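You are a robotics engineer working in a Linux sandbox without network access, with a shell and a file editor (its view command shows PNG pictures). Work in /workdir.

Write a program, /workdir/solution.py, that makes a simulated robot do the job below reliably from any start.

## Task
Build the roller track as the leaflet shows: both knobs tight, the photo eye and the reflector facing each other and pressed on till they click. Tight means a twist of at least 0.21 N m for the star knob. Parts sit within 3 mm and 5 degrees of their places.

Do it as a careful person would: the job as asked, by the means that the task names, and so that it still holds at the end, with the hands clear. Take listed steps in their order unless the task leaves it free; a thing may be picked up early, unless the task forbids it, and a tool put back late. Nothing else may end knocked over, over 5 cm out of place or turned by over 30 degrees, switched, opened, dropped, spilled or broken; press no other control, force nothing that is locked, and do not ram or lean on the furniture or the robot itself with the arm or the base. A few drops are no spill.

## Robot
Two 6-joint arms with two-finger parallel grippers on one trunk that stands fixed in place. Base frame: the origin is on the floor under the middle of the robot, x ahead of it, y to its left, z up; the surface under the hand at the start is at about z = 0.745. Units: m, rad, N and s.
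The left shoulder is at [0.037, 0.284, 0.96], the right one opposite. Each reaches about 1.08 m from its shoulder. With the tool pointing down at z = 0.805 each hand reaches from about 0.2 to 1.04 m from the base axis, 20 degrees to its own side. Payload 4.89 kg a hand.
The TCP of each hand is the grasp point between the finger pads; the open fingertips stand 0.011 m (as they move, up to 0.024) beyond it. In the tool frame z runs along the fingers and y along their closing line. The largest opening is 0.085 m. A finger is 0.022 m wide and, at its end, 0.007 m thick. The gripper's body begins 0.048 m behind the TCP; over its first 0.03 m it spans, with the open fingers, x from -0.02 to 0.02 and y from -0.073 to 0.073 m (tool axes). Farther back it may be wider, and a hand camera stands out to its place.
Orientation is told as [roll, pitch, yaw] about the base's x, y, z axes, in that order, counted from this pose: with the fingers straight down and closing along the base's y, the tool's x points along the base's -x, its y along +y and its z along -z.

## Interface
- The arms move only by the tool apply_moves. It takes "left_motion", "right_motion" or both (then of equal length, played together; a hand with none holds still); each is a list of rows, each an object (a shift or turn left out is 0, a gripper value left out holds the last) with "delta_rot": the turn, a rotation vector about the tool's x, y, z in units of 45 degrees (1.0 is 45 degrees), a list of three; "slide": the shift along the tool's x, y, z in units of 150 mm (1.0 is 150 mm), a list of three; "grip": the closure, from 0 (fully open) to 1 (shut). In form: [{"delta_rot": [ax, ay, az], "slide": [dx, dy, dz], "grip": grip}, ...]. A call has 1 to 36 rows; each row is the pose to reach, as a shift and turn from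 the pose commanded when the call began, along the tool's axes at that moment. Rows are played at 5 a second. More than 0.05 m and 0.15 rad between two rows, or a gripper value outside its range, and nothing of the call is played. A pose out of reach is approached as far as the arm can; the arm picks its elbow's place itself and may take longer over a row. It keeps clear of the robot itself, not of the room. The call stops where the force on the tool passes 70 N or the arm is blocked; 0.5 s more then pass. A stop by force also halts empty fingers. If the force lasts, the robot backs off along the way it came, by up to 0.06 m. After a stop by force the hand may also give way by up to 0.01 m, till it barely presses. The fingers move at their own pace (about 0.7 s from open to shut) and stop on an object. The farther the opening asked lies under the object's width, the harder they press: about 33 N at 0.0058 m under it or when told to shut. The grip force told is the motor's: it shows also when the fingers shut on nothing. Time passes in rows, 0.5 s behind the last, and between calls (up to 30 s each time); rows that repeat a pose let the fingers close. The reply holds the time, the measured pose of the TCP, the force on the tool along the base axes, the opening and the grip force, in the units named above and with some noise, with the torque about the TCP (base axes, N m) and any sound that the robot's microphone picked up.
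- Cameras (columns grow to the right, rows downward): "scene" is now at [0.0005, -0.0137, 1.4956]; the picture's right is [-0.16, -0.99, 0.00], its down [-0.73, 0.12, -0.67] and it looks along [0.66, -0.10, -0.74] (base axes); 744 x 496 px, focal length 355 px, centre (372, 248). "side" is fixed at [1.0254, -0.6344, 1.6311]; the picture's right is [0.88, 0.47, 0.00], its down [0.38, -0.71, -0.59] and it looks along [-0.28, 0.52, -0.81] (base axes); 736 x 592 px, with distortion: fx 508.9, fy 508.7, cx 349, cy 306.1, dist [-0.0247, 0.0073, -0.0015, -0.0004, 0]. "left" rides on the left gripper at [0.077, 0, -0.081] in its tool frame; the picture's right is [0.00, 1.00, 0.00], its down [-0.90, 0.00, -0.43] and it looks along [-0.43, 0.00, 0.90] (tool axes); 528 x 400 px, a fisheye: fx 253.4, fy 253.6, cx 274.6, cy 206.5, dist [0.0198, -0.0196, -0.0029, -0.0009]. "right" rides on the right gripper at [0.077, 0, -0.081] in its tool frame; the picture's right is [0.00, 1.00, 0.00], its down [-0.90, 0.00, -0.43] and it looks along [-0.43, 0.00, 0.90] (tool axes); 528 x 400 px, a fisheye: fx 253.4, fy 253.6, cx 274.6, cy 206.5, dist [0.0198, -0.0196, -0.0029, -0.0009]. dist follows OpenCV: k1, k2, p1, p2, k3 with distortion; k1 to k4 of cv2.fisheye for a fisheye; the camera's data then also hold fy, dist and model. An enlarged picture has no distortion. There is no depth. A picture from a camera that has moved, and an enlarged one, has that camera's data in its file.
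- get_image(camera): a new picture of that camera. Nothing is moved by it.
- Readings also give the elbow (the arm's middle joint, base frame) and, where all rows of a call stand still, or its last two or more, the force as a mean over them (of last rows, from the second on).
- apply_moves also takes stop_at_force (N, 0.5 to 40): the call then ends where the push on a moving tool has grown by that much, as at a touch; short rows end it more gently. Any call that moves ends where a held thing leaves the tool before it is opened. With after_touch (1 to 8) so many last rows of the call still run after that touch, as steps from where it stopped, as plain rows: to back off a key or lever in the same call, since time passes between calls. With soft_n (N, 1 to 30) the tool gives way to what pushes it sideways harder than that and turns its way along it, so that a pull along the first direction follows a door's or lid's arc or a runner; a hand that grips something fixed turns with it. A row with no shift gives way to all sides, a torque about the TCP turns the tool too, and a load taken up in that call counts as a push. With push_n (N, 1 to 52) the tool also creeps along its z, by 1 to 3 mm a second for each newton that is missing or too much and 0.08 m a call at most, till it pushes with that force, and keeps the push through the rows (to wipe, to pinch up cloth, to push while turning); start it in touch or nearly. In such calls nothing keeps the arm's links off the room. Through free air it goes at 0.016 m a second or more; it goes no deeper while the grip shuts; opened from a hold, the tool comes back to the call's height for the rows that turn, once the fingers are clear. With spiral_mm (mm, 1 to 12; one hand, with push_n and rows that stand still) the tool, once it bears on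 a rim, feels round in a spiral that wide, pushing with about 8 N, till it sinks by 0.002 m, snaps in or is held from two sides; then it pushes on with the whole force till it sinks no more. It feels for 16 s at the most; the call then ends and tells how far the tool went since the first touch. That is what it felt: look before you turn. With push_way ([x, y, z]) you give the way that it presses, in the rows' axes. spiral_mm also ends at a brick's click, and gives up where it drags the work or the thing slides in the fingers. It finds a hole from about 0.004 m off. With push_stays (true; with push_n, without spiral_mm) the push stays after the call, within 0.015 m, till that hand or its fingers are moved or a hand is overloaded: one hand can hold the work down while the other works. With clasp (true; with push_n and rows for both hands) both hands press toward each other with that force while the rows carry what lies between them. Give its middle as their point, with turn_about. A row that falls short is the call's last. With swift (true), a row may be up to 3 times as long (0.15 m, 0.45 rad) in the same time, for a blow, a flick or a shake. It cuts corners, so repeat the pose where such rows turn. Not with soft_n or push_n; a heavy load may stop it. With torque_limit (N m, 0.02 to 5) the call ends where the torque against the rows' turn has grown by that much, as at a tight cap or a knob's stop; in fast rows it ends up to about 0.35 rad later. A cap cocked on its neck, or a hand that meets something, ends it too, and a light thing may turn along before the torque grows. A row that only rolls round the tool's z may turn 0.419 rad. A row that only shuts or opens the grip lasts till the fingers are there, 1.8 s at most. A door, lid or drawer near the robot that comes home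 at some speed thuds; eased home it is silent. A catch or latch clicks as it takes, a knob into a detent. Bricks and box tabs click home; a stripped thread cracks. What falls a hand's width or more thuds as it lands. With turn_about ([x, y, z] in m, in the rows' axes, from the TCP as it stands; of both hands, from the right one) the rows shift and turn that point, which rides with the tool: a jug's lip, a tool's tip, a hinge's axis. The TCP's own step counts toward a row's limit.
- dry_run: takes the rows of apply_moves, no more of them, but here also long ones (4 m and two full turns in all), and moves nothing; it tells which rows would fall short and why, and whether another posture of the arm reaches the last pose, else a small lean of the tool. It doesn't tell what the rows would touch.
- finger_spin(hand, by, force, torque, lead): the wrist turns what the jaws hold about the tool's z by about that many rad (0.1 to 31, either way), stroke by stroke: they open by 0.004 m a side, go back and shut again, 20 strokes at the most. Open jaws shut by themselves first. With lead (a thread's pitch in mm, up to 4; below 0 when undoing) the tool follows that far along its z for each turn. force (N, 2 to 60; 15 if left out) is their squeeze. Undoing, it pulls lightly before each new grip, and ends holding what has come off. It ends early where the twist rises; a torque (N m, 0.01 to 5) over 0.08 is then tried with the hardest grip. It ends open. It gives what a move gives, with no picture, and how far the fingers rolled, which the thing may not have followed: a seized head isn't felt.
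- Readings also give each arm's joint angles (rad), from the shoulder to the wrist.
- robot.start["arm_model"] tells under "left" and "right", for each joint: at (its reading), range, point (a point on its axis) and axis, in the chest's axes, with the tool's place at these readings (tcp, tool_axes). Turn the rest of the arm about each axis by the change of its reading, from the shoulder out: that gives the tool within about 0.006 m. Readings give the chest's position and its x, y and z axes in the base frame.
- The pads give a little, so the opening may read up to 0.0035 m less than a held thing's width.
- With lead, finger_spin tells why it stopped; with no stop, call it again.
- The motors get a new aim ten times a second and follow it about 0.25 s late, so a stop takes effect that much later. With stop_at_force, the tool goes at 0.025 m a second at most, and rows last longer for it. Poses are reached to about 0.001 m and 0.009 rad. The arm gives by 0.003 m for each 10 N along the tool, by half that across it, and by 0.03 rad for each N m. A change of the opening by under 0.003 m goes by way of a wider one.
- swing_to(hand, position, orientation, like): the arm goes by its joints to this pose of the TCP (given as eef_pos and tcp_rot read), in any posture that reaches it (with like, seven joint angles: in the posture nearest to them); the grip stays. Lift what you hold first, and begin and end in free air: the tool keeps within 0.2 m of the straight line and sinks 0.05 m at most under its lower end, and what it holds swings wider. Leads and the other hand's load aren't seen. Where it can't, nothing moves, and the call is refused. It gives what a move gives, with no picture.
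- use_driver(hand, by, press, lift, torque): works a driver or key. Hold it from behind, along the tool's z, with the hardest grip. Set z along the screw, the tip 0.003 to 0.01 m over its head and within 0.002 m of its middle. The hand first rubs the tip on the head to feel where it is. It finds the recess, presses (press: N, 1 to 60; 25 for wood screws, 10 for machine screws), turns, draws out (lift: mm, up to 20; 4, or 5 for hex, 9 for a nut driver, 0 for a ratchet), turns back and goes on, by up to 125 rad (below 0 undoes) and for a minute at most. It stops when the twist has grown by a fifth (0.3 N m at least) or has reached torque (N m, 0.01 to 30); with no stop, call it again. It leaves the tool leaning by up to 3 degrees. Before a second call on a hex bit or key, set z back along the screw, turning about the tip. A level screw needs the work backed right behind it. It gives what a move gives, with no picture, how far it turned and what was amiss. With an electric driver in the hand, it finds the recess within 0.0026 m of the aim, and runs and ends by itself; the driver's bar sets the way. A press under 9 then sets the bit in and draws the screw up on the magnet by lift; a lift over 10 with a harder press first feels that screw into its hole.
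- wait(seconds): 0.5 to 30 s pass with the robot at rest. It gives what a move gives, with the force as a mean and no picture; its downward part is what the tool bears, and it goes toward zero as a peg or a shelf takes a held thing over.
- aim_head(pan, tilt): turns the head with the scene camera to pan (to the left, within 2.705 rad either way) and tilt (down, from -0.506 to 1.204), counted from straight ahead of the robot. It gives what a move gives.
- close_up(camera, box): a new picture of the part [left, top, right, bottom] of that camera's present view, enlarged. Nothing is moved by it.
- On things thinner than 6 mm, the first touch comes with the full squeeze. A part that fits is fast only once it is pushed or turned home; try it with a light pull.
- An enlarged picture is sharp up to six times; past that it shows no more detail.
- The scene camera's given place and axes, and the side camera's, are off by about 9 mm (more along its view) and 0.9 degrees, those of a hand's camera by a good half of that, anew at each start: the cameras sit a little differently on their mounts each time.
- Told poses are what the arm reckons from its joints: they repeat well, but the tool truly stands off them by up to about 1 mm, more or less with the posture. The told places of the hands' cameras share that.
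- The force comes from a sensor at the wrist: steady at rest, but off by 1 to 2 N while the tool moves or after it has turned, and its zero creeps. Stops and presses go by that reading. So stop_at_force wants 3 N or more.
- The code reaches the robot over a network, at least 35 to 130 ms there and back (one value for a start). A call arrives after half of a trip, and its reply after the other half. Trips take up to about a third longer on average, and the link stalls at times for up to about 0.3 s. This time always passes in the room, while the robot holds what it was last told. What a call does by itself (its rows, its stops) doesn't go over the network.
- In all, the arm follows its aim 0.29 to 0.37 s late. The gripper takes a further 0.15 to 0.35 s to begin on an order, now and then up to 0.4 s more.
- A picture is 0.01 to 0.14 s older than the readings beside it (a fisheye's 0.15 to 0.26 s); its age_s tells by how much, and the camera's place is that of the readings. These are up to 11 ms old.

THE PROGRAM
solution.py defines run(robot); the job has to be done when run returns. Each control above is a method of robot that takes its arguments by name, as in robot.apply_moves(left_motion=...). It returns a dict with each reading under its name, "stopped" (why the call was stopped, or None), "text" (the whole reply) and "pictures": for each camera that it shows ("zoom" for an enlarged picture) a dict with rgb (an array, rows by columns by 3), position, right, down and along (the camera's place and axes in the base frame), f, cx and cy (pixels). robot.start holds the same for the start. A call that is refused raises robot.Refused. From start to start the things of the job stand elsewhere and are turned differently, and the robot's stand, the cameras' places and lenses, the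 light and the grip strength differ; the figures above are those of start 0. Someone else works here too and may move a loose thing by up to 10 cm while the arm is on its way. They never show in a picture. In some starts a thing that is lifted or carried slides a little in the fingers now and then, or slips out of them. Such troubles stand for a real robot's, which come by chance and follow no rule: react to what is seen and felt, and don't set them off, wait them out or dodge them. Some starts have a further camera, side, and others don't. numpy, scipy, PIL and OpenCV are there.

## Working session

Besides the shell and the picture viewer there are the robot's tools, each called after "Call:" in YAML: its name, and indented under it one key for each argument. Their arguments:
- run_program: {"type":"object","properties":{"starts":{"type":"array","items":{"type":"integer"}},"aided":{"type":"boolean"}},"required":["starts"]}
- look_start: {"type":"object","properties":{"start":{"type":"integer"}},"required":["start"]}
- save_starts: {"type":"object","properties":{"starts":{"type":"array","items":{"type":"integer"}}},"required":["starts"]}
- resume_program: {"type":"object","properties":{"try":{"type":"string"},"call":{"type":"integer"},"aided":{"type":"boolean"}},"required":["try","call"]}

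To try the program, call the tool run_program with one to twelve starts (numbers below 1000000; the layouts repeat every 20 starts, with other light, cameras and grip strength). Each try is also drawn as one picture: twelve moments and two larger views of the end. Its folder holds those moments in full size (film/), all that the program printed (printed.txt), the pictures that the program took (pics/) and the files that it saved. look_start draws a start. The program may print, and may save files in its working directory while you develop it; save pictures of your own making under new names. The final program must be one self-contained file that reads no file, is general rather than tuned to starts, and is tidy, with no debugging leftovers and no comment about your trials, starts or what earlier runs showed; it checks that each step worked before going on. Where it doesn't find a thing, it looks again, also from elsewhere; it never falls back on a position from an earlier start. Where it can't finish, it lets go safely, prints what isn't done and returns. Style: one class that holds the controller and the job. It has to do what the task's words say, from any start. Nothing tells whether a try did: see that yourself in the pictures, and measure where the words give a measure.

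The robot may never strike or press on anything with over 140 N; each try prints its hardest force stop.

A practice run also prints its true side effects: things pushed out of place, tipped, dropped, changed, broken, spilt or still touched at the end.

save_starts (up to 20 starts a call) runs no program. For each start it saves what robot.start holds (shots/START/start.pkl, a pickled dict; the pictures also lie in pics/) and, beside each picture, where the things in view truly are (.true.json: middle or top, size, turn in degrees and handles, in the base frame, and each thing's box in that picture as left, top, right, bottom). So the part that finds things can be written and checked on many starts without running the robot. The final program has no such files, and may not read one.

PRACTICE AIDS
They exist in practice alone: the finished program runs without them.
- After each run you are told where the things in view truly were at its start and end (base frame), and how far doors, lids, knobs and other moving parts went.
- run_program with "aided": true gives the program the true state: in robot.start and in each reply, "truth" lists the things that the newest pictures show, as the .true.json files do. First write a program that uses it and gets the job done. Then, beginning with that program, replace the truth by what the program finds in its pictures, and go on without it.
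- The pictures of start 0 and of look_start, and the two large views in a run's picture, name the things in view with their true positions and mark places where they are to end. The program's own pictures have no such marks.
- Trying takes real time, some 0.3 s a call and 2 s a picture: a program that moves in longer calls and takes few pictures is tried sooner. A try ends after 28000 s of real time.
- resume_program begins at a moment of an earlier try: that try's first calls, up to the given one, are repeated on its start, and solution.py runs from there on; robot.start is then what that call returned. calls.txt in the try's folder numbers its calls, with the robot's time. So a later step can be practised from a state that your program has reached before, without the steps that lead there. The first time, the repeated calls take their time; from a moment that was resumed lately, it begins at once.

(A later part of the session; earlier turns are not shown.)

Call:
run_program:
  starts: [98,99,112,115,116,117]
  aided: true

```text
start 98: the program ran to its end; ended at 3081 s after 797 calls; force stops 0; side effects: none; picture: runs/025_start98/film.png
truly, at the start (base frame, m): track bed middle [0.655, -0.031, 0.788], turned -90.0 degrees; side frame middle [0.706, -0.227, 0.762], turned 4.0 degrees; guide rail middle [0.685, -0.351, 0.754], turned 1.0 degrees; side frame middle [0.736, -0.296, 0.762], turned -4.0 degrees; guide rail middle [0.732, -0.421, 0.754], turned 176.0 degrees; conveyor roller middle [0.536, 0.276, 0.757], turned -85.0 degrees; conveyor roller middle [0.373, -0.043, 0.757], turned -160.0 degrees; conveyor roller middle [0.686, 0.208, 0.763], turned 0.0 degrees; conveyor roller middle [0.922, 0.26, 0.757], turned -19.0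 degrees; conveyor roller middle [0.817, 0.13, 0.757], turned -45.0 degrees; end stop middle [0.81, 0.036, 0.771], turned 105.0 degrees; star knob middle [0.797, -0.062, 0.753], turned 164.0 degrees; star knob middle [0.772, -0.154, 0.753], turned 44.0 degrees; photo eye middle [0.845, -0.132, 0.76], turned -46.0 degrees; reflector middle [0.708, 0.306, 0.76], turned -69.0 degrees; roller cradle middle [0.686, 0.208, 0.755], turned -90.0 degrees
truly, at the end (base frame, m): track bed middle [0.654, -0.031, 0.788], turned -90.0 degrees; side frame middle [0.7, -0.031, 0.78], turned 89.0 degrees; guide rail middle [0.607, -0.031, 0.806], turned 90.0 degrees; side frame middle [0.608, -0.031, 0.78], turned 90.0 degrees; guide rail middle [0.699, -0.032, 0.806], turned -90.0 degrees; conveyor roller middle [0.654, 0.031, 0.791], turned -90.0 degrees; conveyor roller middle [0.655, 0.074, 0.791], turned 90.0 degrees; conveyor roller middle [0.654, -0.052, 0.791], turned -90.0 degrees; conveyor roller middle [0.654, -0.01, 0.791], turned -90.0 degrees; conveyor roller middle [0.654, -0.094, 0.791], turned 90.0 degrees; end stop middle [0.653, -0.136, 0.789], turned 90.0 degrees; star knob middle [0.699, -0.159, 0.823], turned 44.0 degrees; star knob middle [0.607, -0.159, 0.823], turned -96.0 degrees; photo eye middle [0.612, 0.097, 0.83], turned -90.0 degrees; reflector middle [0.7, 0.097, 0.83], turned -91.0 degrees; fuse box middle [0.561, -0.865, 0.748], turned -88.0 degrees
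roller: it slipped out of the fingers
stop: it slipped out of the fingers (practice)
stop: a move fell short
stop: a move fell short
knob: no knob is found within reach
knob: it slipped out of the fingers (practice)
eye: it slipped out of the fingers (practice)
reflector: it slipped out of the fingers (practice)

start 99: the program ran to its end; ended at 2421 s after 618 calls; force stops 5, the hardest at 91 N; side effects: none; picture: runs/025_start99/film.png
truly, at the start (base frame, m): track bed middle [0.543, 0.008, 0.788], turned -91.0 degrees; side frame middle [0.553, -0.187, 0.762], turned -179.0 degrees; guide rail middle [0.695, -0.279, 0.754], turned -176.0 degrees; side frame middle [0.601, -0.237, 0.762], turned 0.0 degrees; guide rail middle [0.434, -0.397, 0.754], turned 45.0 degrees; conveyor roller middle [0.342, 0.24, 0.757], turned -126.0 degrees; conveyor roller middle [0.534, 0.258, 0.763], turned 0.0 degrees; conveyor roller middle [0.687, 0.082, 0.757], turned -65.0 degrees; conveyor roller middle [0.638, 0.258, 0.763], turned 0.0 degrees; conveyor roller middle [0.784, 0.333, 0.757], turned -37.0 degrees; end stop middle [0.695, -0.024, 0.771], turned -70.0 degrees; star knob middle [0.731, 0.134, 0.753], turned 22.0 degrees; star knob middle [0.685, -0.114, 0.753], turned -178.0 degrees; photo eye middle [0.735, -0.152, 0.76], turned -173.0 degrees; reflector middle [0.445, 0.106, 0.76], turned 88.0 degrees; roller cradle middle [0.586, 0.258, 0.755], turned -90.0 degrees
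truly, at the end (base frame, m): track bed middle [0.544, 0.008, 0.788], turned -91.0 degrees; side frame middle [0.499, 0.009, 0.78], turned -91.0 degrees; guide rail middle [0.499, 0.009, 0.806], turned -91.0 degrees; side frame middle [0.591, 0.008, 0.78], turned 89.0 degrees; guide rail middle [0.591, 0.008, 0.806], turned -91.0 degrees; conveyor roller middle [0.545, 0.029, 0.791], turned 89.0 degrees; conveyor roller middle [0.544, -0.055, 0.791], turned -91.0 degrees; conveyor roller middle [0.547, 0.113, 0.791], turned -91.0 degrees; conveyor roller middle [0.545, -0.012, 0.791], turned -91.0 degrees; conveyor roller middle [0.547, 0.071, 0.791], turned -91.0 degrees; end stop middle [0.542, -0.096, 0.789], turned 89.0 degrees; star knob middle [0.496, -0.119, 0.823], turned -46.0 degrees; star knob middle [0.588, -0.12, 0.823], turned -2.0 degrees; photo eye middle [0.567, 0.137, 0.778], turned -14.0 degrees; reflector middle [0.445, 0.106, 0.76], turned 88.0 degrees; fuse box middle [0.461, -0.815, 0.748], turned -88.0 degrees
stop: it slipped out of the fingers (practice)
knob: it slipped out of the fingers (practice)
eye: it slipped out of the fingers (practice)
eye: a move fell short
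eye: a move fell short
eye: a move fell short
eye: a move fell short
eye: a move fell short
eye: a move fell short
eye: a move fell short
Not done: eye, reflector

start 112: the program ran to its end; ended at 2289 s after 582 calls; force stops 0; side effects: none; picture: runs/025_start112/film.png
truly, at the start (base frame, m): track bed middle [0.431, 0.064, 0.788], turned -175.0 degrees; side frame middle [0.583, -0.064, 0.762], turned 5.0 degrees; guide rail middle [0.673, -0.307, 0.754], turned 161.0 degrees; side frame middle [0.579, -0.135, 0.762], turned -177.0 degrees; guide rail middle [0.752, -0.197, 0.754], turned -5.0 degrees; conveyor roller middle [0.614, 0.486, 0.757], turned 96.0 degrees; conveyor roller middle [0.327, 0.508, 0.757], turned 92.0 degrees; conveyor roller middle [0.522, 0.226, 0.757], turned -174.0 degrees; conveyor roller middle [0.286, 0.313, 0.757], turned -82.0 degrees; conveyor roller middle [0.69, 0.358, 0.763], turned 0.0 degrees; end stop middle [0.705, 0.116, 0.771], turned -16.0 degrees; star knob middle [0.65, 0.249, 0.753], turned -31.0 degrees; star knob middle [0.618, 0.011, 0.753], turned -90.0 degrees; photo eye middle [0.737, 0.446, 0.76], turned -23.0 degrees; reflector middle [0.64, 0.086, 0.76], turned 141.0 degrees; roller cradle middle [0.586, 0.358, 0.755], turned -90.0 degrees
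truly, at the end (base frame, m): track bed middle [0.43, 0.065, 0.788], turned -175.0 degrees; side frame middle [0.435, 0.019, 0.78], turned -175.0 degrees; guide rail middle [0.435, 0.019, 0.806], turned 5.0 degrees; side frame middle [0.427, 0.111, 0.78], turned -175.0 degrees; guide rail middle [0.427, 0.11, 0.806], turned 5.0 degrees; conveyor roller middle [0.493, 0.071, 0.791], turned 5.0 degrees; conveyor roller middle [0.41, 0.063, 0.791], turned 5.0 degrees; conveyor roller middle [0.535, 0.074, 0.791], turned 5.0 degrees; conveyor roller middle [0.368, 0.059, 0.791], turned -175.0 degrees; conveyor roller middle [0.452, 0.067, 0.791], turned -175.0 degrees; end stop middle [0.326, 0.055, 0.789], turned 5.0 degrees; star knob middle [0.298, 0.099, 0.823], turned 106.0 degrees; star knob middle [0.307, 0.007, 0.823], turned 128.0 degrees; photo eye middle [0.554, 0.12, 0.83], turned -175.0 degrees; reflector middle [0.562, 0.032, 0.83], turned -175.0 degrees; bearing box middle [0.461, -0.82, 0.75], turned -88.0 degrees
stop: it slipped out of the fingers (practice)
rail: it slipped out of the fingers (practice)
eye: it slipped out of the fingers (practice)
eye: the eye is not between the fingers
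reflector: it slipped out of the fingers (practice)

start 115: the program ran to its end; ended at 2203 s after 551 calls; force stops 0; side effects: none; picture: runs/025_start115/film.png
truly, at the start (base frame, m): track bed middle [0.511, -0.031, 0.788], turned -86.0 degrees; side frame middle [0.641, -0.514, 0.762], turned -163.0 degrees; guide rail middle [0.63, -0.295, 0.754], turned 10.0 degrees; side frame middle [0.585, -0.228, 0.762], turned 2.0 degrees; guide rail middle [0.54, -0.413, 0.754], turned 0.0 degrees; conveyor roller middle [0.468, 0.26, 0.763], turned -12.0 degrees; conveyor roller middle [0.519, 0.249, 0.763], turned -12.0 degrees; conveyor roller middle [0.361, 0.288, 0.757], turned -7.0 degrees; conveyor roller middle [0.62, 0.227, 0.763], turned -12.0 degrees; conveyor roller middle [0.671, 0.216, 0.763], turned -12.0 degrees; end stop middle [0.676, 0.007, 0.771], turned 73.0 degrees; star knob middle [0.635, -0.066, 0.753], turned -18.0 degrees; star knob middle [0.685, 0.074, 0.753], turned -83.0 degrees; photo eye middle [0.369, -0.001, 0.76], turned 106.0 degrees; reflector middle [0.746, 0.277, 0.76], turned 68.0 degrees; red lens middle [0.568, 0.465, 0.761], turned -90.0 degrees
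truly, at the end (base frame, m): track bed middle [0.511, -0.031, 0.788], turned -86.0 degrees; side frame middle [0.465, -0.034, 0.78], turned -86.0 degrees; guide rail middle [0.466, -0.033, 0.806], turned 94.0 degrees; side frame middle [0.558, -0.027, 0.78], turned -86.0 degrees; guide rail middle [0.558, -0.027, 0.806], turned -86.0 degrees; conveyor roller middle [0.515, -0.093, 0.791], turned -87.0 degrees; conveyor roller middle [0.512, -0.051, 0.791], turned -86.0 degrees; conveyor roller middle [0.505, 0.074, 0.791], turned -86.0 degrees; conveyor roller middle [0.507, 0.032, 0.791], turned -86.0 degrees; conveyor roller middle [0.51, -0.01, 0.791], turned -86.0 degrees; end stop middle [0.518, -0.135, 0.789], turned -86.0 degrees; star knob middle [0.566, -0.155, 0.823], turned 130.0 degrees; star knob middle [0.474, -0.161, 0.823], turned 37.0 degrees; photo eye middle [0.459, 0.094, 0.83], turned -87.0 degrees; reflector middle [0.547, 0.1, 0.83], turned -86.0 degrees; fuse box middle [0.461, -0.865, 0.748], turned -88.0 degrees
frame: it slipped out of the fingers (practice)
knob: it slipped out of the fingers (practice)
eye: it slipped out of the fingers (practice)
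reflector: it slipped out of the fingers (practice)

start 116: the program ran to its end; ended at 1892 s after 483 calls; force stops 0; side effects: none; picture: runs/025_start116/film.png
truly, at the start (base frame, m): track bed middle [0.49, -0.038, 0.788], turned -92.0 degrees; side frame middle [0.643, -0.237, 0.762], turned -1.0 degrees; guide rail middle [0.715, -0.514, 0.754], turned -168.0 degrees; side frame middle [0.662, -0.333, 0.762], turned -177.0 degrees; guide rail middle [0.561, -0.434, 0.754], turned -6.0 degrees; conveyor roller middle [0.445, 0.207, 0.757], turned -170.0 degrees; conveyor roller middle [0.545, 0.217, 0.763], turned 176.0 degrees; conveyor roller middle [0.714, -0.08, 0.757], turned 136.0 degrees; conveyor roller middle [0.684, 0.21, 0.763], turned -2.0 degrees; conveyor roller middle [0.849, 0.255, 0.757], turned 150.0 degrees; end stop middle [0.783, -0.053, 0.771], turned -25.0 degrees; star knob middle [0.723, -0.17, 0.753], turned -173.0 degrees; star knob middle [0.621, -0.186, 0.753], turned 75.0 degrees; photo eye middle [0.762, 0.082, 0.76], turned -27.0 degrees; reflector middle [0.711, 0.074, 0.76], turned -149.0 degrees; roller cradle middle [0.632, 0.212, 0.755], turned -92.0 degrees
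truly, at the end (base frame, m): track bed middle [0.489, -0.038, 0.788], turned -92.0 degrees; side frame middle [0.536, -0.04, 0.78], turned 88.0 degrees; guide rail middle [0.536, -0.039, 0.806], turned -92.0 degrees; side frame middle [0.444, -0.036, 0.78], turned -92.0 degrees; guide rail middle [0.444, -0.036, 0.806], turned 88.0 degrees; conveyor roller middle [0.495, 0.067, 0.791], turned 88.0 degrees; conveyor roller middle [0.486, -0.101, 0.791], turned 87.0 degrees; conveyor roller middle [0.493, 0.026, 0.791], turned 88.0 degrees; conveyor roller middle [0.488, -0.058, 0.791], turned -92.0 degrees; conveyor roller middle [0.49, -0.017, 0.791], turned 87.0 degrees; end stop middle [0.485, -0.142, 0.789], turned -92.0 degrees; star knob middle [0.53, -0.168, 0.823], turned -48.0 degrees; star knob middle [0.438, -0.164, 0.823], turned 10.0 degrees; photo eye middle [0.451, 0.092, 0.83], turned -93.0 degrees; reflector middle [0.539, 0.088, 0.83], turned -92.0 degrees; fuse box middle [0.511, -0.865, 0.748], turned -88.0 degrees
rail: it slipped out of the fingers (practice)
knob: it slipped out of the fingers (practice)
eye: it slipped out of the fingers (practice)
reflector: it slipped out of the fingers (practice)

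start 117: the program ran to its end; ended at 3038 s after 858 calls; force stops 0; side effects: none; picture: runs/025_start117/film.png
truly, at the start (base frame, m): track bed middle [0.411, -0.11, 0.788], turned -174.0 degrees; side frame middle [0.519, -0.262, 0.762], turned 4.0 degrees; guide rail middle [0.6, -0.364, 0.754], turned -178.0 degrees; side frame middle [0.684, -0.319, 0.762], turned 0.0 degrees; guide rail middle [0.508, -0.545, 0.754], turned 137.0 degrees; conveyor roller middle [0.414, 0.031, 0.757], turned 70.0 degrees; conveyor roller middle [0.418, 0.176, 0.757], turned -45.0 degrees; conveyor roller middle [0.697, 0.284, 0.757], turned 28.0 degrees; conveyor roller middle [0.319, 0.122, 0.757], turned -110.0 degrees; conveyor roller middle [0.652, 0.159, 0.761], turned -60.0 degrees; end stop middle [0.578, 0.055, 0.771], turned 70.0 degrees; star knob middle [0.708, -0.182, 0.753], turned 56.0 degrees; star knob middle [0.628, -0.155, 0.753], turned -52.0 degrees; photo eye middle [0.726, 0.039, 0.76], turned 109.0 degrees; reflector middle [0.723, -0.09, 0.76], turned -17.0 degrees; roller cradle middle [0.586, 0.158, 0.755], turned -90.0 degrees
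truly, at the end (base frame, m): track bed middle [0.411, -0.11, 0.788], turned -174.0 degrees; side frame middle [0.407, -0.064, 0.78], turned -174.0 degrees; guide rail middle [0.416, -0.155, 0.806], turned -174.0 degrees; side frame middle [0.416, -0.155, 0.78], turned 6.0 degrees; guide rail middle [0.407, -0.064, 0.806], turned -174.0 degrees; conveyor roller middle [0.474, -0.103, 0.791], turned -174.0 degrees; conveyor roller middle [0.432, -0.107, 0.791], turned -174.0 degrees; conveyor roller middle [0.391, -0.112, 0.791], turned -174.0 degrees; conveyor roller middle [0.516, -0.099, 0.791], turned 6.0 degrees; conveyor roller middle [0.349, -0.116, 0.791], turned -174.0 degrees; end stop middle [0.307, -0.12, 0.789], turned -174.0 degrees; star knob middle [0.496, -0.08, 0.78], turned 87.0 degrees; star knob middle [0.279, -0.077, 0.823], turned 160.0 degrees; photo eye middle [0.726, 0.039, 0.76], turned 109.0 degrees; reflector middle [0.723, -0.09, 0.76], turned -17.0 degrees; fuse box middle [0.461, -0.915, 0.748], turned -88.0 degrees
frame: it slipped out of the fingers (practice)
knob: it slipped out of the fingers (practice)
knob: no knob is found within reach
knob: no knob is found within reach
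knob: no knob is found within reach
knob: no knob is found within reach
knob: no knob is found within reach
knob: no knob is found within reach
knob: no knob is found within reach
knob: no knob is found within reach
Not done: knob, eye, reflector
```

```bash
cd /workdir; cat dev/ev.py; echo; grep -n "fell short\|blocked\|leant\|stopped in" runs/025_start99/dev.txt | cut -c1-330 | head -30; echo ----; grep -n "fell short\|blocked\|leant\|stopped in" runs/025_start98/dev.txt | cut -c1-330 | head; echo ---; grep -c "leant" runs/025_*/dev.txt
```

```text
"""ev.py RUN [c0 c1] : events with the call number (or all lines between two calls)"""
import sys,glob,re
d=glob.glob('/workdir/runs/'+sys.argv[1]+'*')[0]; c=0; last=None
lo,hi=(int(sys.argv[2]),int(sys.argv[3])) if len(sys.argv)>3 else (0,1e9); full=len(sys.argv)>4
for l in open(d+'/dev.txt'):
    l=l.rstrip(); m=re.match(r'\s*#(\d+)',l)
    if m: c=int(m.group(1))
    if not lo<=c<=hi: continue
    if full: print(l.replace("'stop_at_force'","saf").replace('stopped in row','row')[:int(sys.argv[4])]); continue
    if re.match(r'! (advance|survey|recover)|DROP |plan_rescue|  recognised|> (resume|hand_over|search|tap)|  spot|.*RELAY|#\d+ REFUSED|.*passed its limit|.*blocked',l):
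        print(c,re.sub(r'RuntimeError|\.0(?=[ )])','',l)[:210])

80:  #50 r  {'stop_at_force': 4} (497.8 9.0 55.9) F(-0.6 -0.8 -4.2) T(0.10 -0.07 0.00) o16.0 g42 stopped in row 36 (right hand): FORCE
106:  #64 r  {'stop_at_force': 4} (589.9 8.5 103.9) F(0.6 -0.2 -3.8) T(0.05 0.09 -0.02) o16.0 g42 stopped in row 14 (right hand): FORCE
108:  #66 r  {'stop_at_force': 4} (590.2 8.4 102.3) F(-0.1 0.0 -3.1) T(-0.07 -0.01 -0.01) o16.0 g42 stopped in row 4 (right hand): FORCE
110:  #68 r  {'stop_at_force': 4} (589.2 8.5 56.6) F(-0.2 -0.5 -2.9) T(0.19 -0.01 0.05) o16.0 g42 stopped in row 27 (right hand): FORCE
137:  #83 r  {'stop_at_force': 5} (544.6 112.9 63.3) F(0.4 0.1 0.0) T(0.02 0.04 0.00) o23.7 g42 stopped in row 14 (right hand): FORCE
167:  #101 l  {'stop_at_force': 5} (546.0 71.0 62.3) F(0.0 0.2 0.2) T(-0.02 0.01 0.00) o23.2 g42 stopped in row 14 (left hand): FORCE
196:  #118 l  {'stop_at_force': 5} (545.5 28.9 61.0) F(-0.6 0.2 -0.3) T(-0.03 -0.08 -0.01) o23.2 g42 stopped in row 14 (left hand): FORCE
223:  #133 l  {'stop_at_force': 5} (545.1 -13.1 60.9) F(0.1 -0.1 -0.2) T(0.01 0.06 0.01) o23.7 g42 stopped in row 14 (left hand): FORCE
249:  #147 l  {'stop_at_force': 5} (545.5 -55.1 63.1) F(0.2 1.2 0.3) T(-0.15 0.06 0.04) o23.7 g42 stopped in row 14 (left hand): FORCE
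321:  #198 r  {'stop_at_force': 4} (419.5 -52.3 39.5) F(0.4 0.2 0.2) T(-0.07 0.03 0.02) o19.6 g42 stopped in row 11 (right hand): FORCE
348:  #219 r  {'stop_at_force': 5} (543.2 -96.6 105.6) F(0.0 -0.1 -1.1) T(0.02 -0.02 0.01) o19.6 g42 stopped in row 5 (right hand): FORCE
350:  #221 r  {'stop_at_force': 5} (543.7 -96.3 72.6) F(-0.2 -0.1 0.9) T(-0.02 -0.07 0.00) o19.6 g41 stopped in row 26 (right hand): FORCE
376:  #235 r  {'stop_at_force': 4} (497.3 -32.1 80.9) F(-0.4 0.1 0.4) T(-0.12 -0.04 0.04) o16.0 g42 stopped in row 21 (right hand): FORCE
404:  #251 r  {'stop_at_force': 4} (589.3 -34.4 81.5) F(-0.7 -0.4 0.9) T(-0.03 -0.05 0.01) o16.0 g42 stopped in row 21 (right hand): FORCE
480:  #308 l  {'stop_at_force': 5} (495.8 -119.1 103.7) F(0.0 -1.2 0.0) T(0.10 0.02 0.05) o31.2 g42 stopped in row 4 (left hand): FORCE
511:  #326 l  {'stop_at_force': 5} (588.2 -119.9 103.8) F(-0.3 -0.7 0.2) T(0.14 -0.03 0.01) o32.1 g41 stopped in row 4 (left hand): FORCE
585:  #382 l   (576.5 149.3 93.0) F(-5.6 1.7 3.7) T(-0.05 -0.18 0.00) o46.3 g0 stops so far: 1, the hardest at 73 N | stopped in row 3 (left hand): the force on the tool passed its limit at 73 N (the readings are from after the stop); the commanded pose is now the measured one
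586:! take RuntimeError('a move fell short')
587:! rescue RuntimeError('a move fell short')
588:! advance RuntimeError('a move fell short')
628:  #420 l   (575.2 157.5 88.2) F(1.1 2.0 6.7) T(0.09 -0.06 -0.16) o42.0 g0 stops so far: 2, the hardest at 91 N | stopped in row 2 (left hand): the force on the tool passed its limit at 91 N (the readings are from after the stop); the commanded pose is now the measured one
629:! take RuntimeError('a move fell short')
630:! rescue RuntimeError('a move fell short')
631:! advance RuntimeError('a move fell short')
672:  #459 l   (563.7 125.0 95.6) F(-0.8 2.4 2.9) T(-0.77 0.16 0.33) o35.1 g0 stops so far: 3, the hardest at 91 N | stopped in row 4 (left hand): the force on the tool passed its limit at 70 N (the readings are from after the stop); the commanded pose is now the measured one
673:! take RuntimeError('a move fell short')
674:! rescue RuntimeError('a move fell short')
675:! advance RuntimeError('a move fell short')
718:  #500 r   (580.4 149.9 95.3) F(3.9 3.0 14.0) T(0.29 -0.06 -0.02) o35.1 g2 stops so far: 4, the hardest at 91 N | stopped in row 3 (right hand): the force on the tool passed its limit at 70 N (the readings are from after the stop); the commanded pose is now the measured one
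719:! take RuntimeError('a move fell short')
----
80:  #50 r  {'stop_at_force': 4} (609.5 -29.8 56.4) F(-0.6 -0.3 -0.5) T(-0.17 -0.10 0.02) o16.0 g23 stopped in row 36 (right hand): FORCE
107:  #65 r  {'stop_at_force': 4} (701.4 -30.2 56.6) F(0.3 0.3 -2.5) T(0.07 0.07 0.02) o16.0 g23 stopped in row 2 (right hand): FORCE
133:  #79 r  {'stop_at_force': 5} (656.1 74.7 63.3) F(0.7 -0.2 -0.2) T(0.03 0.09 0.01) o23.6 g22 stopped in row 14 (right hand): FORCE
159:  #93 r  {'stop_at_force': 5} (656.2 32.4 61.9) F(0.0 0.1 -0.5) T(-0.05 0.02 0.00) o23.2 g23 stopped in row 14 (right hand): FORCE
190:  #112 l  {'stop_at_force': 5} (656.2 -9.9 62.5) F(0.8 0.3 0.2) T(-0.04 0.08 -0.01) o23.2 g23 stopped in row 14 (left hand): FORCE
217:  #127 l  {'stop_at_force': 5} (654.5 -51.6 62.4) F(-0.6 0.4 -1.2) T(-0.04 -0.07 -0.01) o23.6 g23 stopped in row 14 (left hand): FORCE
293:  #183 l  {'stop_at_force': 5} (678.4 -93.6 62.9) F(-0.8 1.0 -0.2) T(-0.13 -0.12 0.01) o23.6 g23 stopped in row 14 (left hand): FORCE
383:! take RuntimeError('a move fell short')
384:! rescue RuntimeError('a move fell short')
385:! advance RuntimeError('a move fell short')
---
runs/025_start112/dev.txt:0
runs/025_start115/dev.txt:0
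runs/025_start116/dev.txt:0
runs/025_start117/dev.txt:0
runs/025_start98/dev.txt:0
runs/025_start99/dev.txt:0
```

```bash
cd /workdir; python3 dev/ev.py 025_start99 330 700; python3 dev/ev.py 025_start99 378 384 230;  python3 dev/ev.py 025_start99 418 421 230
```

```text
338 DROP eye carry (500.4 137 903.5)(-1.15 -179.87 0.12)
339 ! advance ('it slipped out of the fingers (practice)')
364 > search  eye 1 t=1384
377   recognised eye cpu 33 ('(566.5 140.3 792.1)(112.20 -139.86 -0.65)', 'up', '(0.00 0.01 -1.00)', 'e0.75 c0.87 m1.16 n710') TRUE (565 138 778) yaw -13 tilt 180
377 plan_rescue eye left (568.6 149.5 789.8)(123.18 99.18 -34.03) w22 o36 c7.52 up [-1.  0. -0.]  onward
382   #382 l   (576.5 149.3 93) F(-5.6 1.7 3.7) T(-0.05 -0.18 0.00) o46.3 g0 stops so far: 1, the hardest at 73 N | stopped in row 3 (left hand): the force on the tool passed its limit at 73 N (the readings are fro
382 ! advance ('a move fell short')
405 > search  eye 1 t=1544
415   recognised eye cpu 34 ('(567.1 140.1 792)(111.96 -140.28 0.05)', 'up', '(0.01 0.01 -1.00)', 'e0.76 c0.87 m1.17 n705') TRUE (566 137 778) yaw -13 tilt 180
415 plan_rescue eye left (571.1 157.7 780.9)(78.48 -98.02 45.35) w22 o36 c7.53 up [-1. -0. -0.]  onward
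420   #420 l   (575.2 157.5 88.2) F(1.1 2 6.7) T(0.09 -0.06 -0.16) o42 g0 stops so far: 2, the hardest at 91 N | stopped in row 2 (left hand): the force on the tool passed its limit at 91 N (the readings are from a
420 ! advance ('a move fell short')
445 > search  eye 1 t=1699
456   recognised eye cpu 31 ('(567.5 140.2 792.1)(111.57 -140.25 0.19)', 'up', '(0.01 0.01 -1.00)', 'e0.75 c0.87 m1.17 n708') TRUE (566 137 778) yaw -13 tilt 180
456 plan_rescue eye left (564.2 126 790)(-96.56 121.61 25.70) w22 o36 c7.58 up [ 1.  0. -0.]  onward
459   #459 l   (563.7 125 95.6) F(-0.8 2.4 2.9) T(-0.77 0.16 0.33) o35.1 g0 stops so far: 3, the hardest at 91 N | stopped in row 4 (left hand): the force on the tool passed its limit at 70 N (the readings are from
459 ! advance ('a move fell short')
480 > search  eye 1 t=1846
491   recognised eye cpu 32 ('(567.4 140.1 791.8)(112.07 -140.64 -0.37)', 'up', '(-0.00 0.01 -1.00)', 'e0.75 c0.91 m1.18 n718') TRUE (566 137 778) yaw -13 tilt 180
491 plan_rescue eye right (569.5 149.3 789.6)(123.65 98.67 -33.38) w22 o36 c7.68 up [-1.  0. -0.]  onward
500   #500 r   (580.4 149.9 95.3) F(3.9 3 14) T(0.29 -0.06 -0.02) o35.1 g2 stops so far: 4, the hardest at 91 N | stopped in row 3 (right hand): the force on the tool passed its limit at 70 N (the readings are from
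500 ! advance ('a move fell short')
521 > search  eye 1 t=2009
529   recognised eye cpu 32 ('(567.4 140.3 792.3)(178.54 -19.80 0.17)', 'up', '(0.00 0.01 -1.00)', 'e0.77 c0.90 m1.20 n687') TRUE (566 137 778) yaw -13 tilt 180
529 plan_rescue eye left (572.5 151.3 797.7)(123.07 98.43 -33.25) w27 o41 c7.68 up [ 0. -1. -0.]  onward
535   #535 l   (578.3 152.9 95) F(-4.2 1.8 2.8) T(-0.09 -0.18 -0.01) o50 g0 stops so far: 5, the hardest at 91 N | stopped in row 3 (left hand): the force on the tool passed its limit at 74 N (the readings are from
535 ! advance ('a move fell short')
558 > search  eye 1 t=2157
569   recognised eye cpu 31 ('(568.5 140 791.9)(111.05 -139.92 -0.84)', 'up', '(0.01 0.02 -1.00)', 'e0.73 c0.88 m1.13 n711') TRUE (567 137 778) yaw -14 tilt 180
569 plan_rescue eye right (565.1 125.8 789.8)(-96.43 122.23 26.62) w22 o36 c7.66 up [ 1.  0. -0.]  onward
579 ! advance ('a move fell short')
600 > search  eye 1 t=2323
608   recognised eye cpu 31 ('(568.5 140 792.3)(111.86 -140.42 -0.58)', 'up', '(0.00 0.01 -1.00)', 'e0.75 c0.87 m1.17 n695') TRUE (567 137 778) yaw -14 tilt 180
608 plan_rescue eye left (565.2 125.8 794.1)(-96.34 121.27 26.35) w22 o36 c8.14 up [ 1.  0. -0.]  onward
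613 ! advance ('a move fell short')
  #379 l   (581.8 125.4 321.5) F(-0.4 0.7 1.2) T(-0.13 -0.02 0.03) o35.1 g0
  #380 l   (567.4 149.4 124.7) F(-1.1 0.8 1.6) T(0.03 -0.21 0.06) o35.1 g0
  #381 l   (576.9 149.9 96.2) F(14.7 -4.5 36.6) T(-0.50 -0.96 0.23) o40.7 g14
  #382 l   (576.5 149.3 93.0) F(-5.6 1.7 3.7) T(-0.05 -0.18 0.00) o46.3 g0 stops so far: 1, the hardest at 73 N | row 3 (left hand): the force on the tool passed its limit at 73 N (the readings are from after the stop); the comman
! take RuntimeError('a move fell short')
! rescue RuntimeError('a move fell short')
! advance RuntimeError('a move fell short')
> recover t=1489
  #383 l   (577.3 150.6 94.7) F(-1.8 0.8 2.5) T(0.13 -0.10 -0.01) o55.6 g0 stops so far: 1, the hardest at 73 N
  #384 l   (583.9 184.4 153.0) F(-2.1 0.6 0.5) T(-0.04 -0.30 0.12) o54.0 g0 stops so far: 1, the hardest at 73 N
> survey t=1494
  #418 l   (570.6 157.6 116.1) F(3.5 0.4 2.7) T(0.07 0.10 -0.26) o36.0 g0 stops so far: 1, the hardest at 73 N
  #419 l   (575.2 157.9 88.6) F(2.8 -4.8 61.7) T(-0.99 -0.66 0.03) o37.9 g4 stops so far: 1, the hardest at 73 N
  #420 l   (575.2 157.5 88.2) F(1.1 2.0 6.7) T(0.09 -0.06 -0.16) o42.0 g0 stops so far: 2, the hardest at 91 N | row 2 (left hand): the force on the tool passed its limit at 91 N (the readings are from after the stop); the command
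! take RuntimeError('a move fell short')
! rescue RuntimeError('a move fell short')
! advance RuntimeError('a move fell short')
> recover t=1639
  #421 l   (575.1 158.3 88.8) F(1.4 2.0 2.4) T(0.08 0.03 -0.22) o51.2 g0 stops so far: 2, the hardest at 91 N
```

```bash
cd /workdir; python3 dev/ev.py 025_start98; python3 dev/ev.py 025_start112;  python3 dev/ev.py 025_start117 | head -24
```

```text
136 ! advance ('it slipped out of the fingers')
170   recognised roller cpu 8 ('(818.2 132.8 756.4)(5.64 2.79 49.26)', 'up', '(-0.00 0.11 0.99)', 'e0.55 c0.90 m0.95 n929') TRUE (818 132 757) yaw -41 tilt 26
192 DROP stop carry (713.3 -82.1 874)(8.27 -179.69 0.12)
193 ! advance ('it slipped out of the fingers (practice)')
212 > search  stop 1 t=616
221   recognised stop cpu 34 ('(760.1 -40.6 761.4)(90.07 2.94 26.84)', 'up', '(0.26 0.97 0.02)', 'e0.64 c0.95 m0.99 n1714') TRUE (768 -66 763) yaw -163 tilt 90
221 > search  knob 1 t=664
230   recognised knob cpu 1 None TRUE (772 -154 753) yaw 44 tilt 0
240   recognised knob cpu 1 None TRUE (772 -154 753) yaw 44 tilt 0
249   recognised knob cpu 1 None TRUE (772 -154 753) yaw 44 tilt 0
258   recognised knob cpu 1 None TRUE (809 -73 755) yaw 156 tilt 16
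258 plan_rescue stop left (787.3 -58.5 780.1)(-174.48 -29.24 -23.47) w52 o66 c-1.20 up [-0.  0.  1.] handed onward
261 ! advance ('a move fell short')
281 > search  stop 1 t=880
289   recognised stop cpu 25 ('(760.6 -40.6 760.2)(87.80 2.08 26.95)', 'up', '(0.27 0.96 0.06)', 'e0.63 c0.93 m0.94 n1716') TRUE (768 -66 763) yaw -163 tilt 90
289 > search  knob 1 t=925
298   recognised knob cpu 1 None TRUE (772 -154 753) yaw 44 tilt 0
307   recognised knob cpu 1 None TRUE (772 -154 753) yaw 44 tilt 0
316   recognised knob cpu 5 None TRUE (772 -154 753) yaw 44 tilt 0
326   recognised knob cpu 7 None TRUE (809 -73 755) yaw 156 tilt 16
335   recognised knob cpu 7 None TRUE (809 -73 755) yaw 156 tilt 16
335 plan_rescue stop left (787.2 -58.1 780.1)(175.24 28.79 24.66) w52 o66 c-0.67 up [-0.  0.  1.] handed onward
338 ! advance ('a move fell short')
358 > search  stop 1 t=1184
366   recognised stop cpu 27 ('(760.2 -40.6 761.3)(90.08 2.84 26.77)', 'up', '(0.26 0.96 0.02)', 'e0.64 c0.94 m0.99 n1714') TRUE (768 -66 763) yaw -163 tilt 90
366 > search  knob 1 t=1232
375   recognised knob cpu 1 None TRUE (772 -154 753) yaw 44 tilt 0
384   recognised knob cpu 1 None TRUE (772 -154 753) yaw 44 tilt 0
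397   recognised knob cpu 1 None TRUE (809 -73 755) yaw 156 tilt 16
406   recognised knob cpu 1 None TRUE (809 -73 755) yaw 156 tilt 16
417   recognised knob cpu 1 None TRUE (772 -154 753) yaw 44 tilt 0
417 plan_rescue stop left (784.3 -59.4 791.6)(-174.51 -29.08 -23.50) w52 o66 c-0.24 up [-0.  0.  1.] handed onward
426 > hand_over 24 t=1463
439   spot (510 0 745)(-0.00 -0.00 -90.00) cpu 2
452   recognised stop cpu 20 ('(509.8 -0.5 743)(-0.03 -0.14 -89.66)', 'up', '(0.00 0.00 1.00)', 'e0.69 c0.96 m1.08 n1909') TRUE (509 -1 771) yaw 0 tilt 0
512 ! advance ('no knob is found within reach')
544   recognised knob cpu 7 ('(812 -71.2 744.7)(-0.28 0.83 19.44)', 'up', '(-0.01 -0.00 1.00)', 'e0.68 c0.87 m1.13 n1040') TRUE (812 -72 753) yaw 157 tilt 0
551 DROP knob carry (704.5 -155.1 887.7)(-6.86 179.60 0.02)
552 ! advance ('it slipped out of the fingers (practice)')
583   recognised knob cpu 12 ('(735.9 -149.9 760.7)(108.37 143.48 -1.81)', 'up', '(-0.01 -0.01 -1.00)', 'e0.60 c0.92 m1.00 n1137') TRUE (735 -151 753) yaw 164 tilt 180
583 plan_rescue knob right (745.6 -146.9 773.8)(21.04 -152.79 6.05) w30 o44 c1.34 up [-0.  0. -1.]
590   spot (510 0 761)(180.00 0.00 0.00) cpu 2
602   recognised knob cpu 8 ('(510.1 0.5 760.6)(179.98 0.69 -0.47)', 'up', '(-0.01 0.00 -1.00)', 'e0.64 c0.94 m1.08 n1232') TRUE (510 0 753) yaw 57 tilt 179
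602 plan_rescue knob right (498.5 0.4 772.9)(-0.58 150.30 0.13) w30 o44 c-1.09 up [-1.  0. -0.]  onward
609   spot (480 0 760.2)(69.28 69.28 -69.28) cpu 3
623   recognised knob cpu 8 ('(477.3 0.9 760.3)(89.73 -0.14 -0.18)', 'up', '(-0.00 1.00 0.00)', 'e0.65 c0.94 m1.12 n1154') TRUE (477 -8 761) yaw 180 tilt 90
623 plan_rescue knob right (477.3 -18.7 772.7)(-110.35 110.77 29.31) w30 o44 c-1.41 up [-0.  0.  1.]  onward
629   spot (510 0 745)(0.00 0.00 0.00) cpu 2
642   recognised knob cpu 8 ('(509.6 -0.4 744.3)(-0.37 0.28 -4.27)', 'up', '(-0.00 -0.01 1.00)', 'e0.68 c0.84 m1.12 n1052') TRUE (509 -1 753) yaw -135 tilt 0
668 DROP eye carry (622.1 88.8 903.7)(2.75 -179.97 -0.51)
669 ! advance ('it slipped out of the fingers (practice)')
691 > search  eye 1 t=2650
699   recognised eye cpu 46 ('(652.6 62.8 795)(51.55 -0.64 -0.28)', 'up', '(0.01 0.78 0.62)', 'e0.71 c0.82 m1.08 n1104') TRUE (655 51 805) yaw -90 tilt 51
699 plan_rescue eye left (654.9 54.5 827.7)(122.49 -123.66 9.53) w27 o41 c-0.90 up [-0.  0.  1.]  onward
705   spot (510 0 745)(0.00 0.00 180.00) cpu 2
719   recognised eye cpu 28 ('(509.1 -1.2 744.4)(0.27 1.13 -179.24)', 'up', '(-0.00 -0.01 1.00)', 'e0.71 c0.91 m1.09 n1160') TRUE (507 -2 760) yaw 90 tilt 0
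746 DROP reflector carry (711.9 282.9 899.5)(177.73 28.39 -0.00)
747 ! advance ('it slipped out of the fingers (practice)')
778   recognised reflector cpu 34 ('(709.6 304 744.2)(-0.38 0.17 -152.24)', 'up', '(0.00 -0.00 1.00)', 'e0.68 c0.91 m1.09 n1212') TRUE (709 303 760) yaw -63 tilt 0
154 DROP stop carry (555.4 57.7 874)(-21.05 178.66 0.14)
155 ! advance ('it slipped out of the fingers (practice)')
191   recognised reflector cpu 32 ('(639.6 135.7 744.7)(-0.20 -0.33 10.39)', 'up', '(0.01 -0.00 1.00)', 'e0.67 c0.95 m1.11 n1213') TRUE (641 137 760) yaw 100 tilt 0
191 > search  stop 1 t=550
200   recognised stop cpu 18 ('(617.2 53.7 761.2)(28.29 121.91 129.07)', 'up', '(0.22 0.97 0.03)', 'e0.60 c0.95 m0.92 n1763') TRUE (623 79 762) yaw -13 tilt 90
200 plan_rescue stop right (648.6 72.8 768.7)(-174.57 19.92 19.43) w52 o66 c-1.01 up [0. 0. 1.] handed onward
210 > hand_over 24 t=664
223   spot (510 -60 745)(0.00 0.00 180.00) cpu 2
236   recognised stop cpu 19 ('(510.1 -61.2 744.1)(0.18 -0.96 -179.82)', 'up', '(-0.00 0.01 1.00)', 'e0.67 c0.98 m1.01 n1837') TRUE (510 -60 771) yaw -90 tilt 0
276 DROP rail carry (497.5 -33.5 872)(4.37 179.86 -0.02)
277 ! advance ('it slipped out of the fingers (practice)')
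307   recognised rail cpu 13 ('(585 -100 763.3)(13.55 179.38 0.66)', 'up', '(-0.00 0.01 -1.00)', 'e0.65 c1.00 m1.19 n1602') TRUE (585 -100 754) yaw 171 tilt 0
375 DROP eye carry (563.4 130.2 903.7)(114.90 138.55 0.16)
376 ! advance ('it slipped out of the fingers (practice)')
406   recognised eye cpu 23 ('(619.4 99.3 761.1)(-26.24 87.32 25.25)', 'up', '(-1.00 -0.01 -0.00)', 'e0.71 c0.74 m1.13 n866') TRUE (632 108 758) yaw 123 tilt 90
406 plan_rescue eye left (623.4 102 772.2)(-162.70 -48.19 -36.35) w22 o36 c1.38 up [-1.  0. -0.]
414   spot (510 -60 761)(-127.28 0.00 127.28) cpu 2
428   recognised eye cpu 22 ('(479.6 -60.4 761)(-0.36 89.61 -0.44)', 'up', '(-1.00 -0.01 0.01)', 'e0.69 c0.93 m1.11 n968') TRUE (495 -60 758) yaw -90 tilt 90
428 plan_rescue eye left (506.4 -60.3 775.4)(173.56 -0.29 -45.88) w22 o36 c-1.24 up [-0. -0.  1.]  onward
435 ! advance ('the eye is not between the fingers')
455 > search  eye 1 t=1780
463   recognised eye cpu 21 ('(524.9 -112.6 761.4)(-4.29 89.36 3.54)', 'up', '(-1.00 -0.01 0.01)', 'e0.64 c1.00 m1.01 n968') TRUE (539 -111 758) yaw -85 tilt 90
463 plan_rescue eye left (551.7 -110.2 775.8)(172.26 7.31 -45.23) w22 o36 c-1.15 up [-0. -0.  1.]  onward
472   spot (510 -60 745)(0.00 0.00 180.00) cpu 1
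485   recognised eye cpu 21 ('(509.7 -60.4 744.9)(1.44 -0.10 -179.68)', 'up', '(-0.02 0.00 1.00)', 'e0.71 c0.94 m1.22 n1118') TRUE (507 -60 760) yaw 90 tilt 0
509 DROP reflector carry (565 33.3 904)(-124.68 -129.77 0.37)
510 ! advance ('it slipped out of the fingers (practice)')
543   recognised reflector cpu 34 ('(684 35.2 756.1)(-90.11 -0.89 -0.37)', 'up', '(0.01 -1.00 -0.00)', 'e0.66 c0.97 m1.10 n1293') TRUE (686 51 756) yaw -57 tilt 90
543 plan_rescue reflector left (685.2 62.2 772.6)(109.90 110.12 -28.74) w25 o39 c-1.25 up [ 0. -0.  1.]  onward
550   spot (510 -60 745)(0.00 0.00 -45.00) cpu 1
562   recognised reflector cpu 24 ('(510.1 -59.8 745)(0.02 -0.42 -44.88)', 'up', '(0.01 0.00 1.00)', 'e0.69 c0.98 m1.15 n1211') TRUE (511 -60 760) yaw 46 tilt 0
45 DROP frame carry (416.3 -114.1 888.2)(-8.73 179.74 0.54)
46 ! advance ('it slipped out of the fingers (practice)')
65 > search  frame 1 t=202
75   recognised frame cpu 49 ('(451.7 -147.7 804.5)(0.53 -16.75 1.24)', 'up', '(0.29 0.01 0.96)', 'e0.78 c0.98 m1.35 n2432') TRUE (447 -148 820) yaw 1 tilt 17
75 plan_rescue frame left (452.6 -147.9 837)(1.99 -171.53 -0.36) w16 o30 c0.05 up [0. 0. 1.]
81   spot (510 -240 745)(0.00 0.00 0.00) cpu 1
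95   recognised frame cpu 34 ('(508.9 -239.2 746.5)(0.02 0.08 0.07)', 'up', '(-0.00 0.00 1.00)', 'e0.71 c0.99 m1.34 n2485') TRUE (510 -240 762) yaw 0 tilt 0
284 DROP knob carry (478.6 -73.9 883.6)(-134.67 119.43 0.12)
285 ! advance ('it slipped out of the fingers (practice)')
303 > search  knob 1 t=929
312   recognised knob cpu 1 None TRUE (497 -80 780) yaw 86 tilt 104
321   recognised knob cpu 1 None TRUE (497 -80 780) yaw 86 tilt 104
330   recognised knob cpu 1 None TRUE (497 -80 780) yaw 86 tilt 104
339   recognised knob cpu 1 None TRUE (497 -80 780) yaw 86 tilt 104
350   recognised knob cpu 1 None TRUE (497 -80 780) yaw 86 tilt 104
367 ! advance ('no knob is found within reach')
388 > search  knob 1 t=1360
399   recognised knob cpu 1 None TRUE (279 -77 823) yaw 160 tilt 0
408   recognised knob cpu 1 None TRUE (496 -80 780) yaw 87 tilt 103
420   recognised knob cpu 1 None TRUE (496 -80 780) yaw 87 tilt 103
429   recognised knob cpu 4 None TRUE (496 -80 780) yaw 87 tilt 103
438   recognised knob cpu 7 None TRUE (496 -80 780) yaw 87 tilt 103
438 ! advance ('no knob is found within reach')
459 > search  knob 1 t=1608
```

```bash
cd /workdir; python3 dev/ev.py 025_start98 258 262 250 | tail -14; python3 dev/ev.py 025_start98 335 339 250 | tail -9; python3 dev/ev.py 025_start98 417 426 200 | tail -14;  python3 dev/ev.py 025_start99 569 579 250 | tail -14; python3 dev/ev.py 025_start112 428 436 200 | tail -14
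```

```text
<    eye (843.7 -132.8 745.0)(-0.01 -0.01 44.69)
<    reflector (709.0 306.0 745.0)(0.03 0.01 -160.67)
<    stop (760.1 -40.6 761.4)(90.07 2.94 26.84) STRAY
> advance stop t=821
> rescue stop t=821
plan_rescue stop left (787.3 -58.5 780.1)(-174.48 -29.24 -23.47) w52 o66 c-1.20 up [-0.  0.  1.] handed onward
> take   t=821
  #260 l   (862.7 422.1 326.9) F(-0.3 -0.1 -0.1) T(0.01 -0.06 0.01) o66.4 g0
  #261 l   (867.6 367.4 326.3) F(-0.5 -0.1 1.4) T(0.03 -0.08 0.03) o66.4 g0
! take RuntimeError('a move fell short')
! rescue RuntimeError('a move fell short')
! advance RuntimeError('a move fell short')
> recover t=833
  #262 l   (867.6 366.9 326.0) F(-0.6 0.5 0.6) T(-0.05 -0.08 0.03) o74.4 g0
plan_rescue stop left (787.2 -58.1 780.1)(175.24 28.79 24.66) w52 o66 c-0.67 up [-0.  0.  1.] handed onward
> take   t=1118
  #337 l   (830.8 221.7 327.6) F(-0.7 0.5 0.5) T(-0.05 -0.11 0.03) o66.4 g0
  #338 l   (828.2 170.7 326.9) F(-0.8 1.2 1.1) T(-0.12 -0.13 0.06) o66.4 g0
! take RuntimeError('a move fell short')
! rescue RuntimeError('a move fell short')
! advance RuntimeError('a move fell short')
> recover t=1136
  #339 l   (828.3 171.1 326.5) F(-0.8 0.4 1.4) T(-0.02 -0.12 0.05) o74.4 g0
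<    stop (760.2 -40.6 761.3)(90.08 2.84 26.77) STRAY
> advance stop t=1427
> rescue stop t=1427
plan_rescue stop left (784.3 -59.4 791.6)(-174.51 -29.08 -23.50) w52 o66 c-0.24 up [-0.  0.  1.] handed onward
> take   t=1427
  #419 r   (400.1 -780.7 405.1) F(-0.7 -0.5 -0.1) T(0.06 -0.09 0.04) o84.8 g0
  #420 l   (809.0 60.9 368.2) F(-3.3 2.8 1.7) T(-0.23 -0.32 -0.03) o66.4 g0
  #421 l   (782.7 -59.4 124.7) F(-3.1 2.4 1.3) T(-0.16 -0.31 -0.01) o66.4 g0
  #422 l   (783.6 -59.5 125.5) F(-3.0 1.8 1.0) T(-0.08 -0.32 0.02) o66.4 g0
  #423 l   (783.8 -59.5 81.5) F(-3.9 2.5 1.9) T(-0.18 -0.40 -0.02) o66.4 g0
  #424 l  {saf: 8} (783.8 -58.9 46.1) F(0.2 0.0 -0.2) T(0.00 0.01 0.02) o66.4 g0
  #425 l   (783.9 -59.0 46.3) F(0.1 0.1 -0.2) T(-0.03 0.00 -0.01) o52.0 g23
  #426 l  {saf: 10} (783.3 -58.9 121.3) F(0.2 0.0 -1.3) T(0.02 0.00 -0.02) o52.0 g23
> hand_over 24 t=1463
> take   t=2211
  #571 l   (399.4 779.8 406.2) F(1.8 2.1 0.7) T(-0.52 0.22 0.19) o85.3 g0 stops so far: 5, the hardest at 91 N
  #572 l   (399.5 779.8 406.1) F(1.7 1.8 1.2) T(-0.47 0.21 0.18) o85.3 g0 stops so far: 5, the hardest at 91 N
  #573 r   (572.1 111.0 398.0) F(-4.1 -0.2 -8.0) T(0.61 -0.52 -0.26) o36.0 g0 stops so far: 5, the hardest at 91 N
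  #574 r   (562.0 126.9 128.0) F(-4.3 0.3 -7.5) T(0.53 -0.55 -0.27) o36.0 g0 stops so far: 5, the hardest at 91 N
  #575 r   (564.2 126.9 126.0) F(-3.8 0.4 -8.2) T(0.54 -0.49 -0.25) o36.0 g0 stops so far: 5, the hardest at 91 N
  #576 r   (565.2 125.6 124.9) F(-4.2 0.5 -7.8) T(0.51 -0.53 -0.29) o36.0 g0 stops so far: 5, the hardest at 91 N
  #577 r   (566.9 124.7 87.1) F(-3.5 -3.1 7.0) T(0.43 -0.84 -0.39) o37.7 g2 stops so far: 5, the hardest at 91 N
  #578 r   (567.4 124.7 86.7) F(-0.6 -4.8 18.6) T(0.43 -1.22 -0.50) o38.8 g6 stops so far: 5, the hardest at 91 N
  #579 r   (568.7 124.9 86.2) F(6.4 -5.4 27.6) T(0.34 -1.36 -0.45) o39.2 g10 stops so far: 5, the hardest at 91 N
! take RuntimeError('a move fell short')
! rescue RuntimeError('a move fell short')
! advance RuntimeError('a move fell short')
> recover t=2270
> rescue eye t=1679
plan_rescue eye left (506.4 -60.3 775.4)(173.56 -0.29 -45.88) w22 o36 c-1.24 up [-0. -0.  1.]  onward
> take   t=1679
  #430 l   (510.5 -104.3 323.8) F(2.7 -3.0 2.2) T(0.47 0.49 -0.03) o35.7 g0
  #431 l   (506.7 -60.1 162.9) F(2.1 -4.6 5.0) T(0.54 -0.05 -0.38) o35.7 g0
  #432 l   (507.0 -60.4 110.1) F(1.8 -4.0 4.5) T(0.45 -0.04 -0.33) o35.7 g0
  #433 l   (506.4 -60.4 65.4) F(2.0 -3.8 3.9) T(0.44 0.01 -0.33) o35.7 g0
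  #434 l  {saf: 8} (506.7 -60.7 30.7) F(-0.6 -0.5 0.8) T(0.07 -0.11 -0.03) o35.7 g0
  #435 l   (506.7 -60.7 30.7) F(-0.5 -0.4 0.8) T(0.05 -0.09 -0.02) o0.0 g34
! take RuntimeError('the eye is not between the fingers')
! rescue RuntimeError('the eye is not between the fingers')
! advance RuntimeError('the eye is not between the fingers')
> recover t=1727
  #436 l   (506.7 -60.7 30.7) F(-0.5 -0.6 1.0) T(0.08 -0.11 -0.04) o8.1 g0
```

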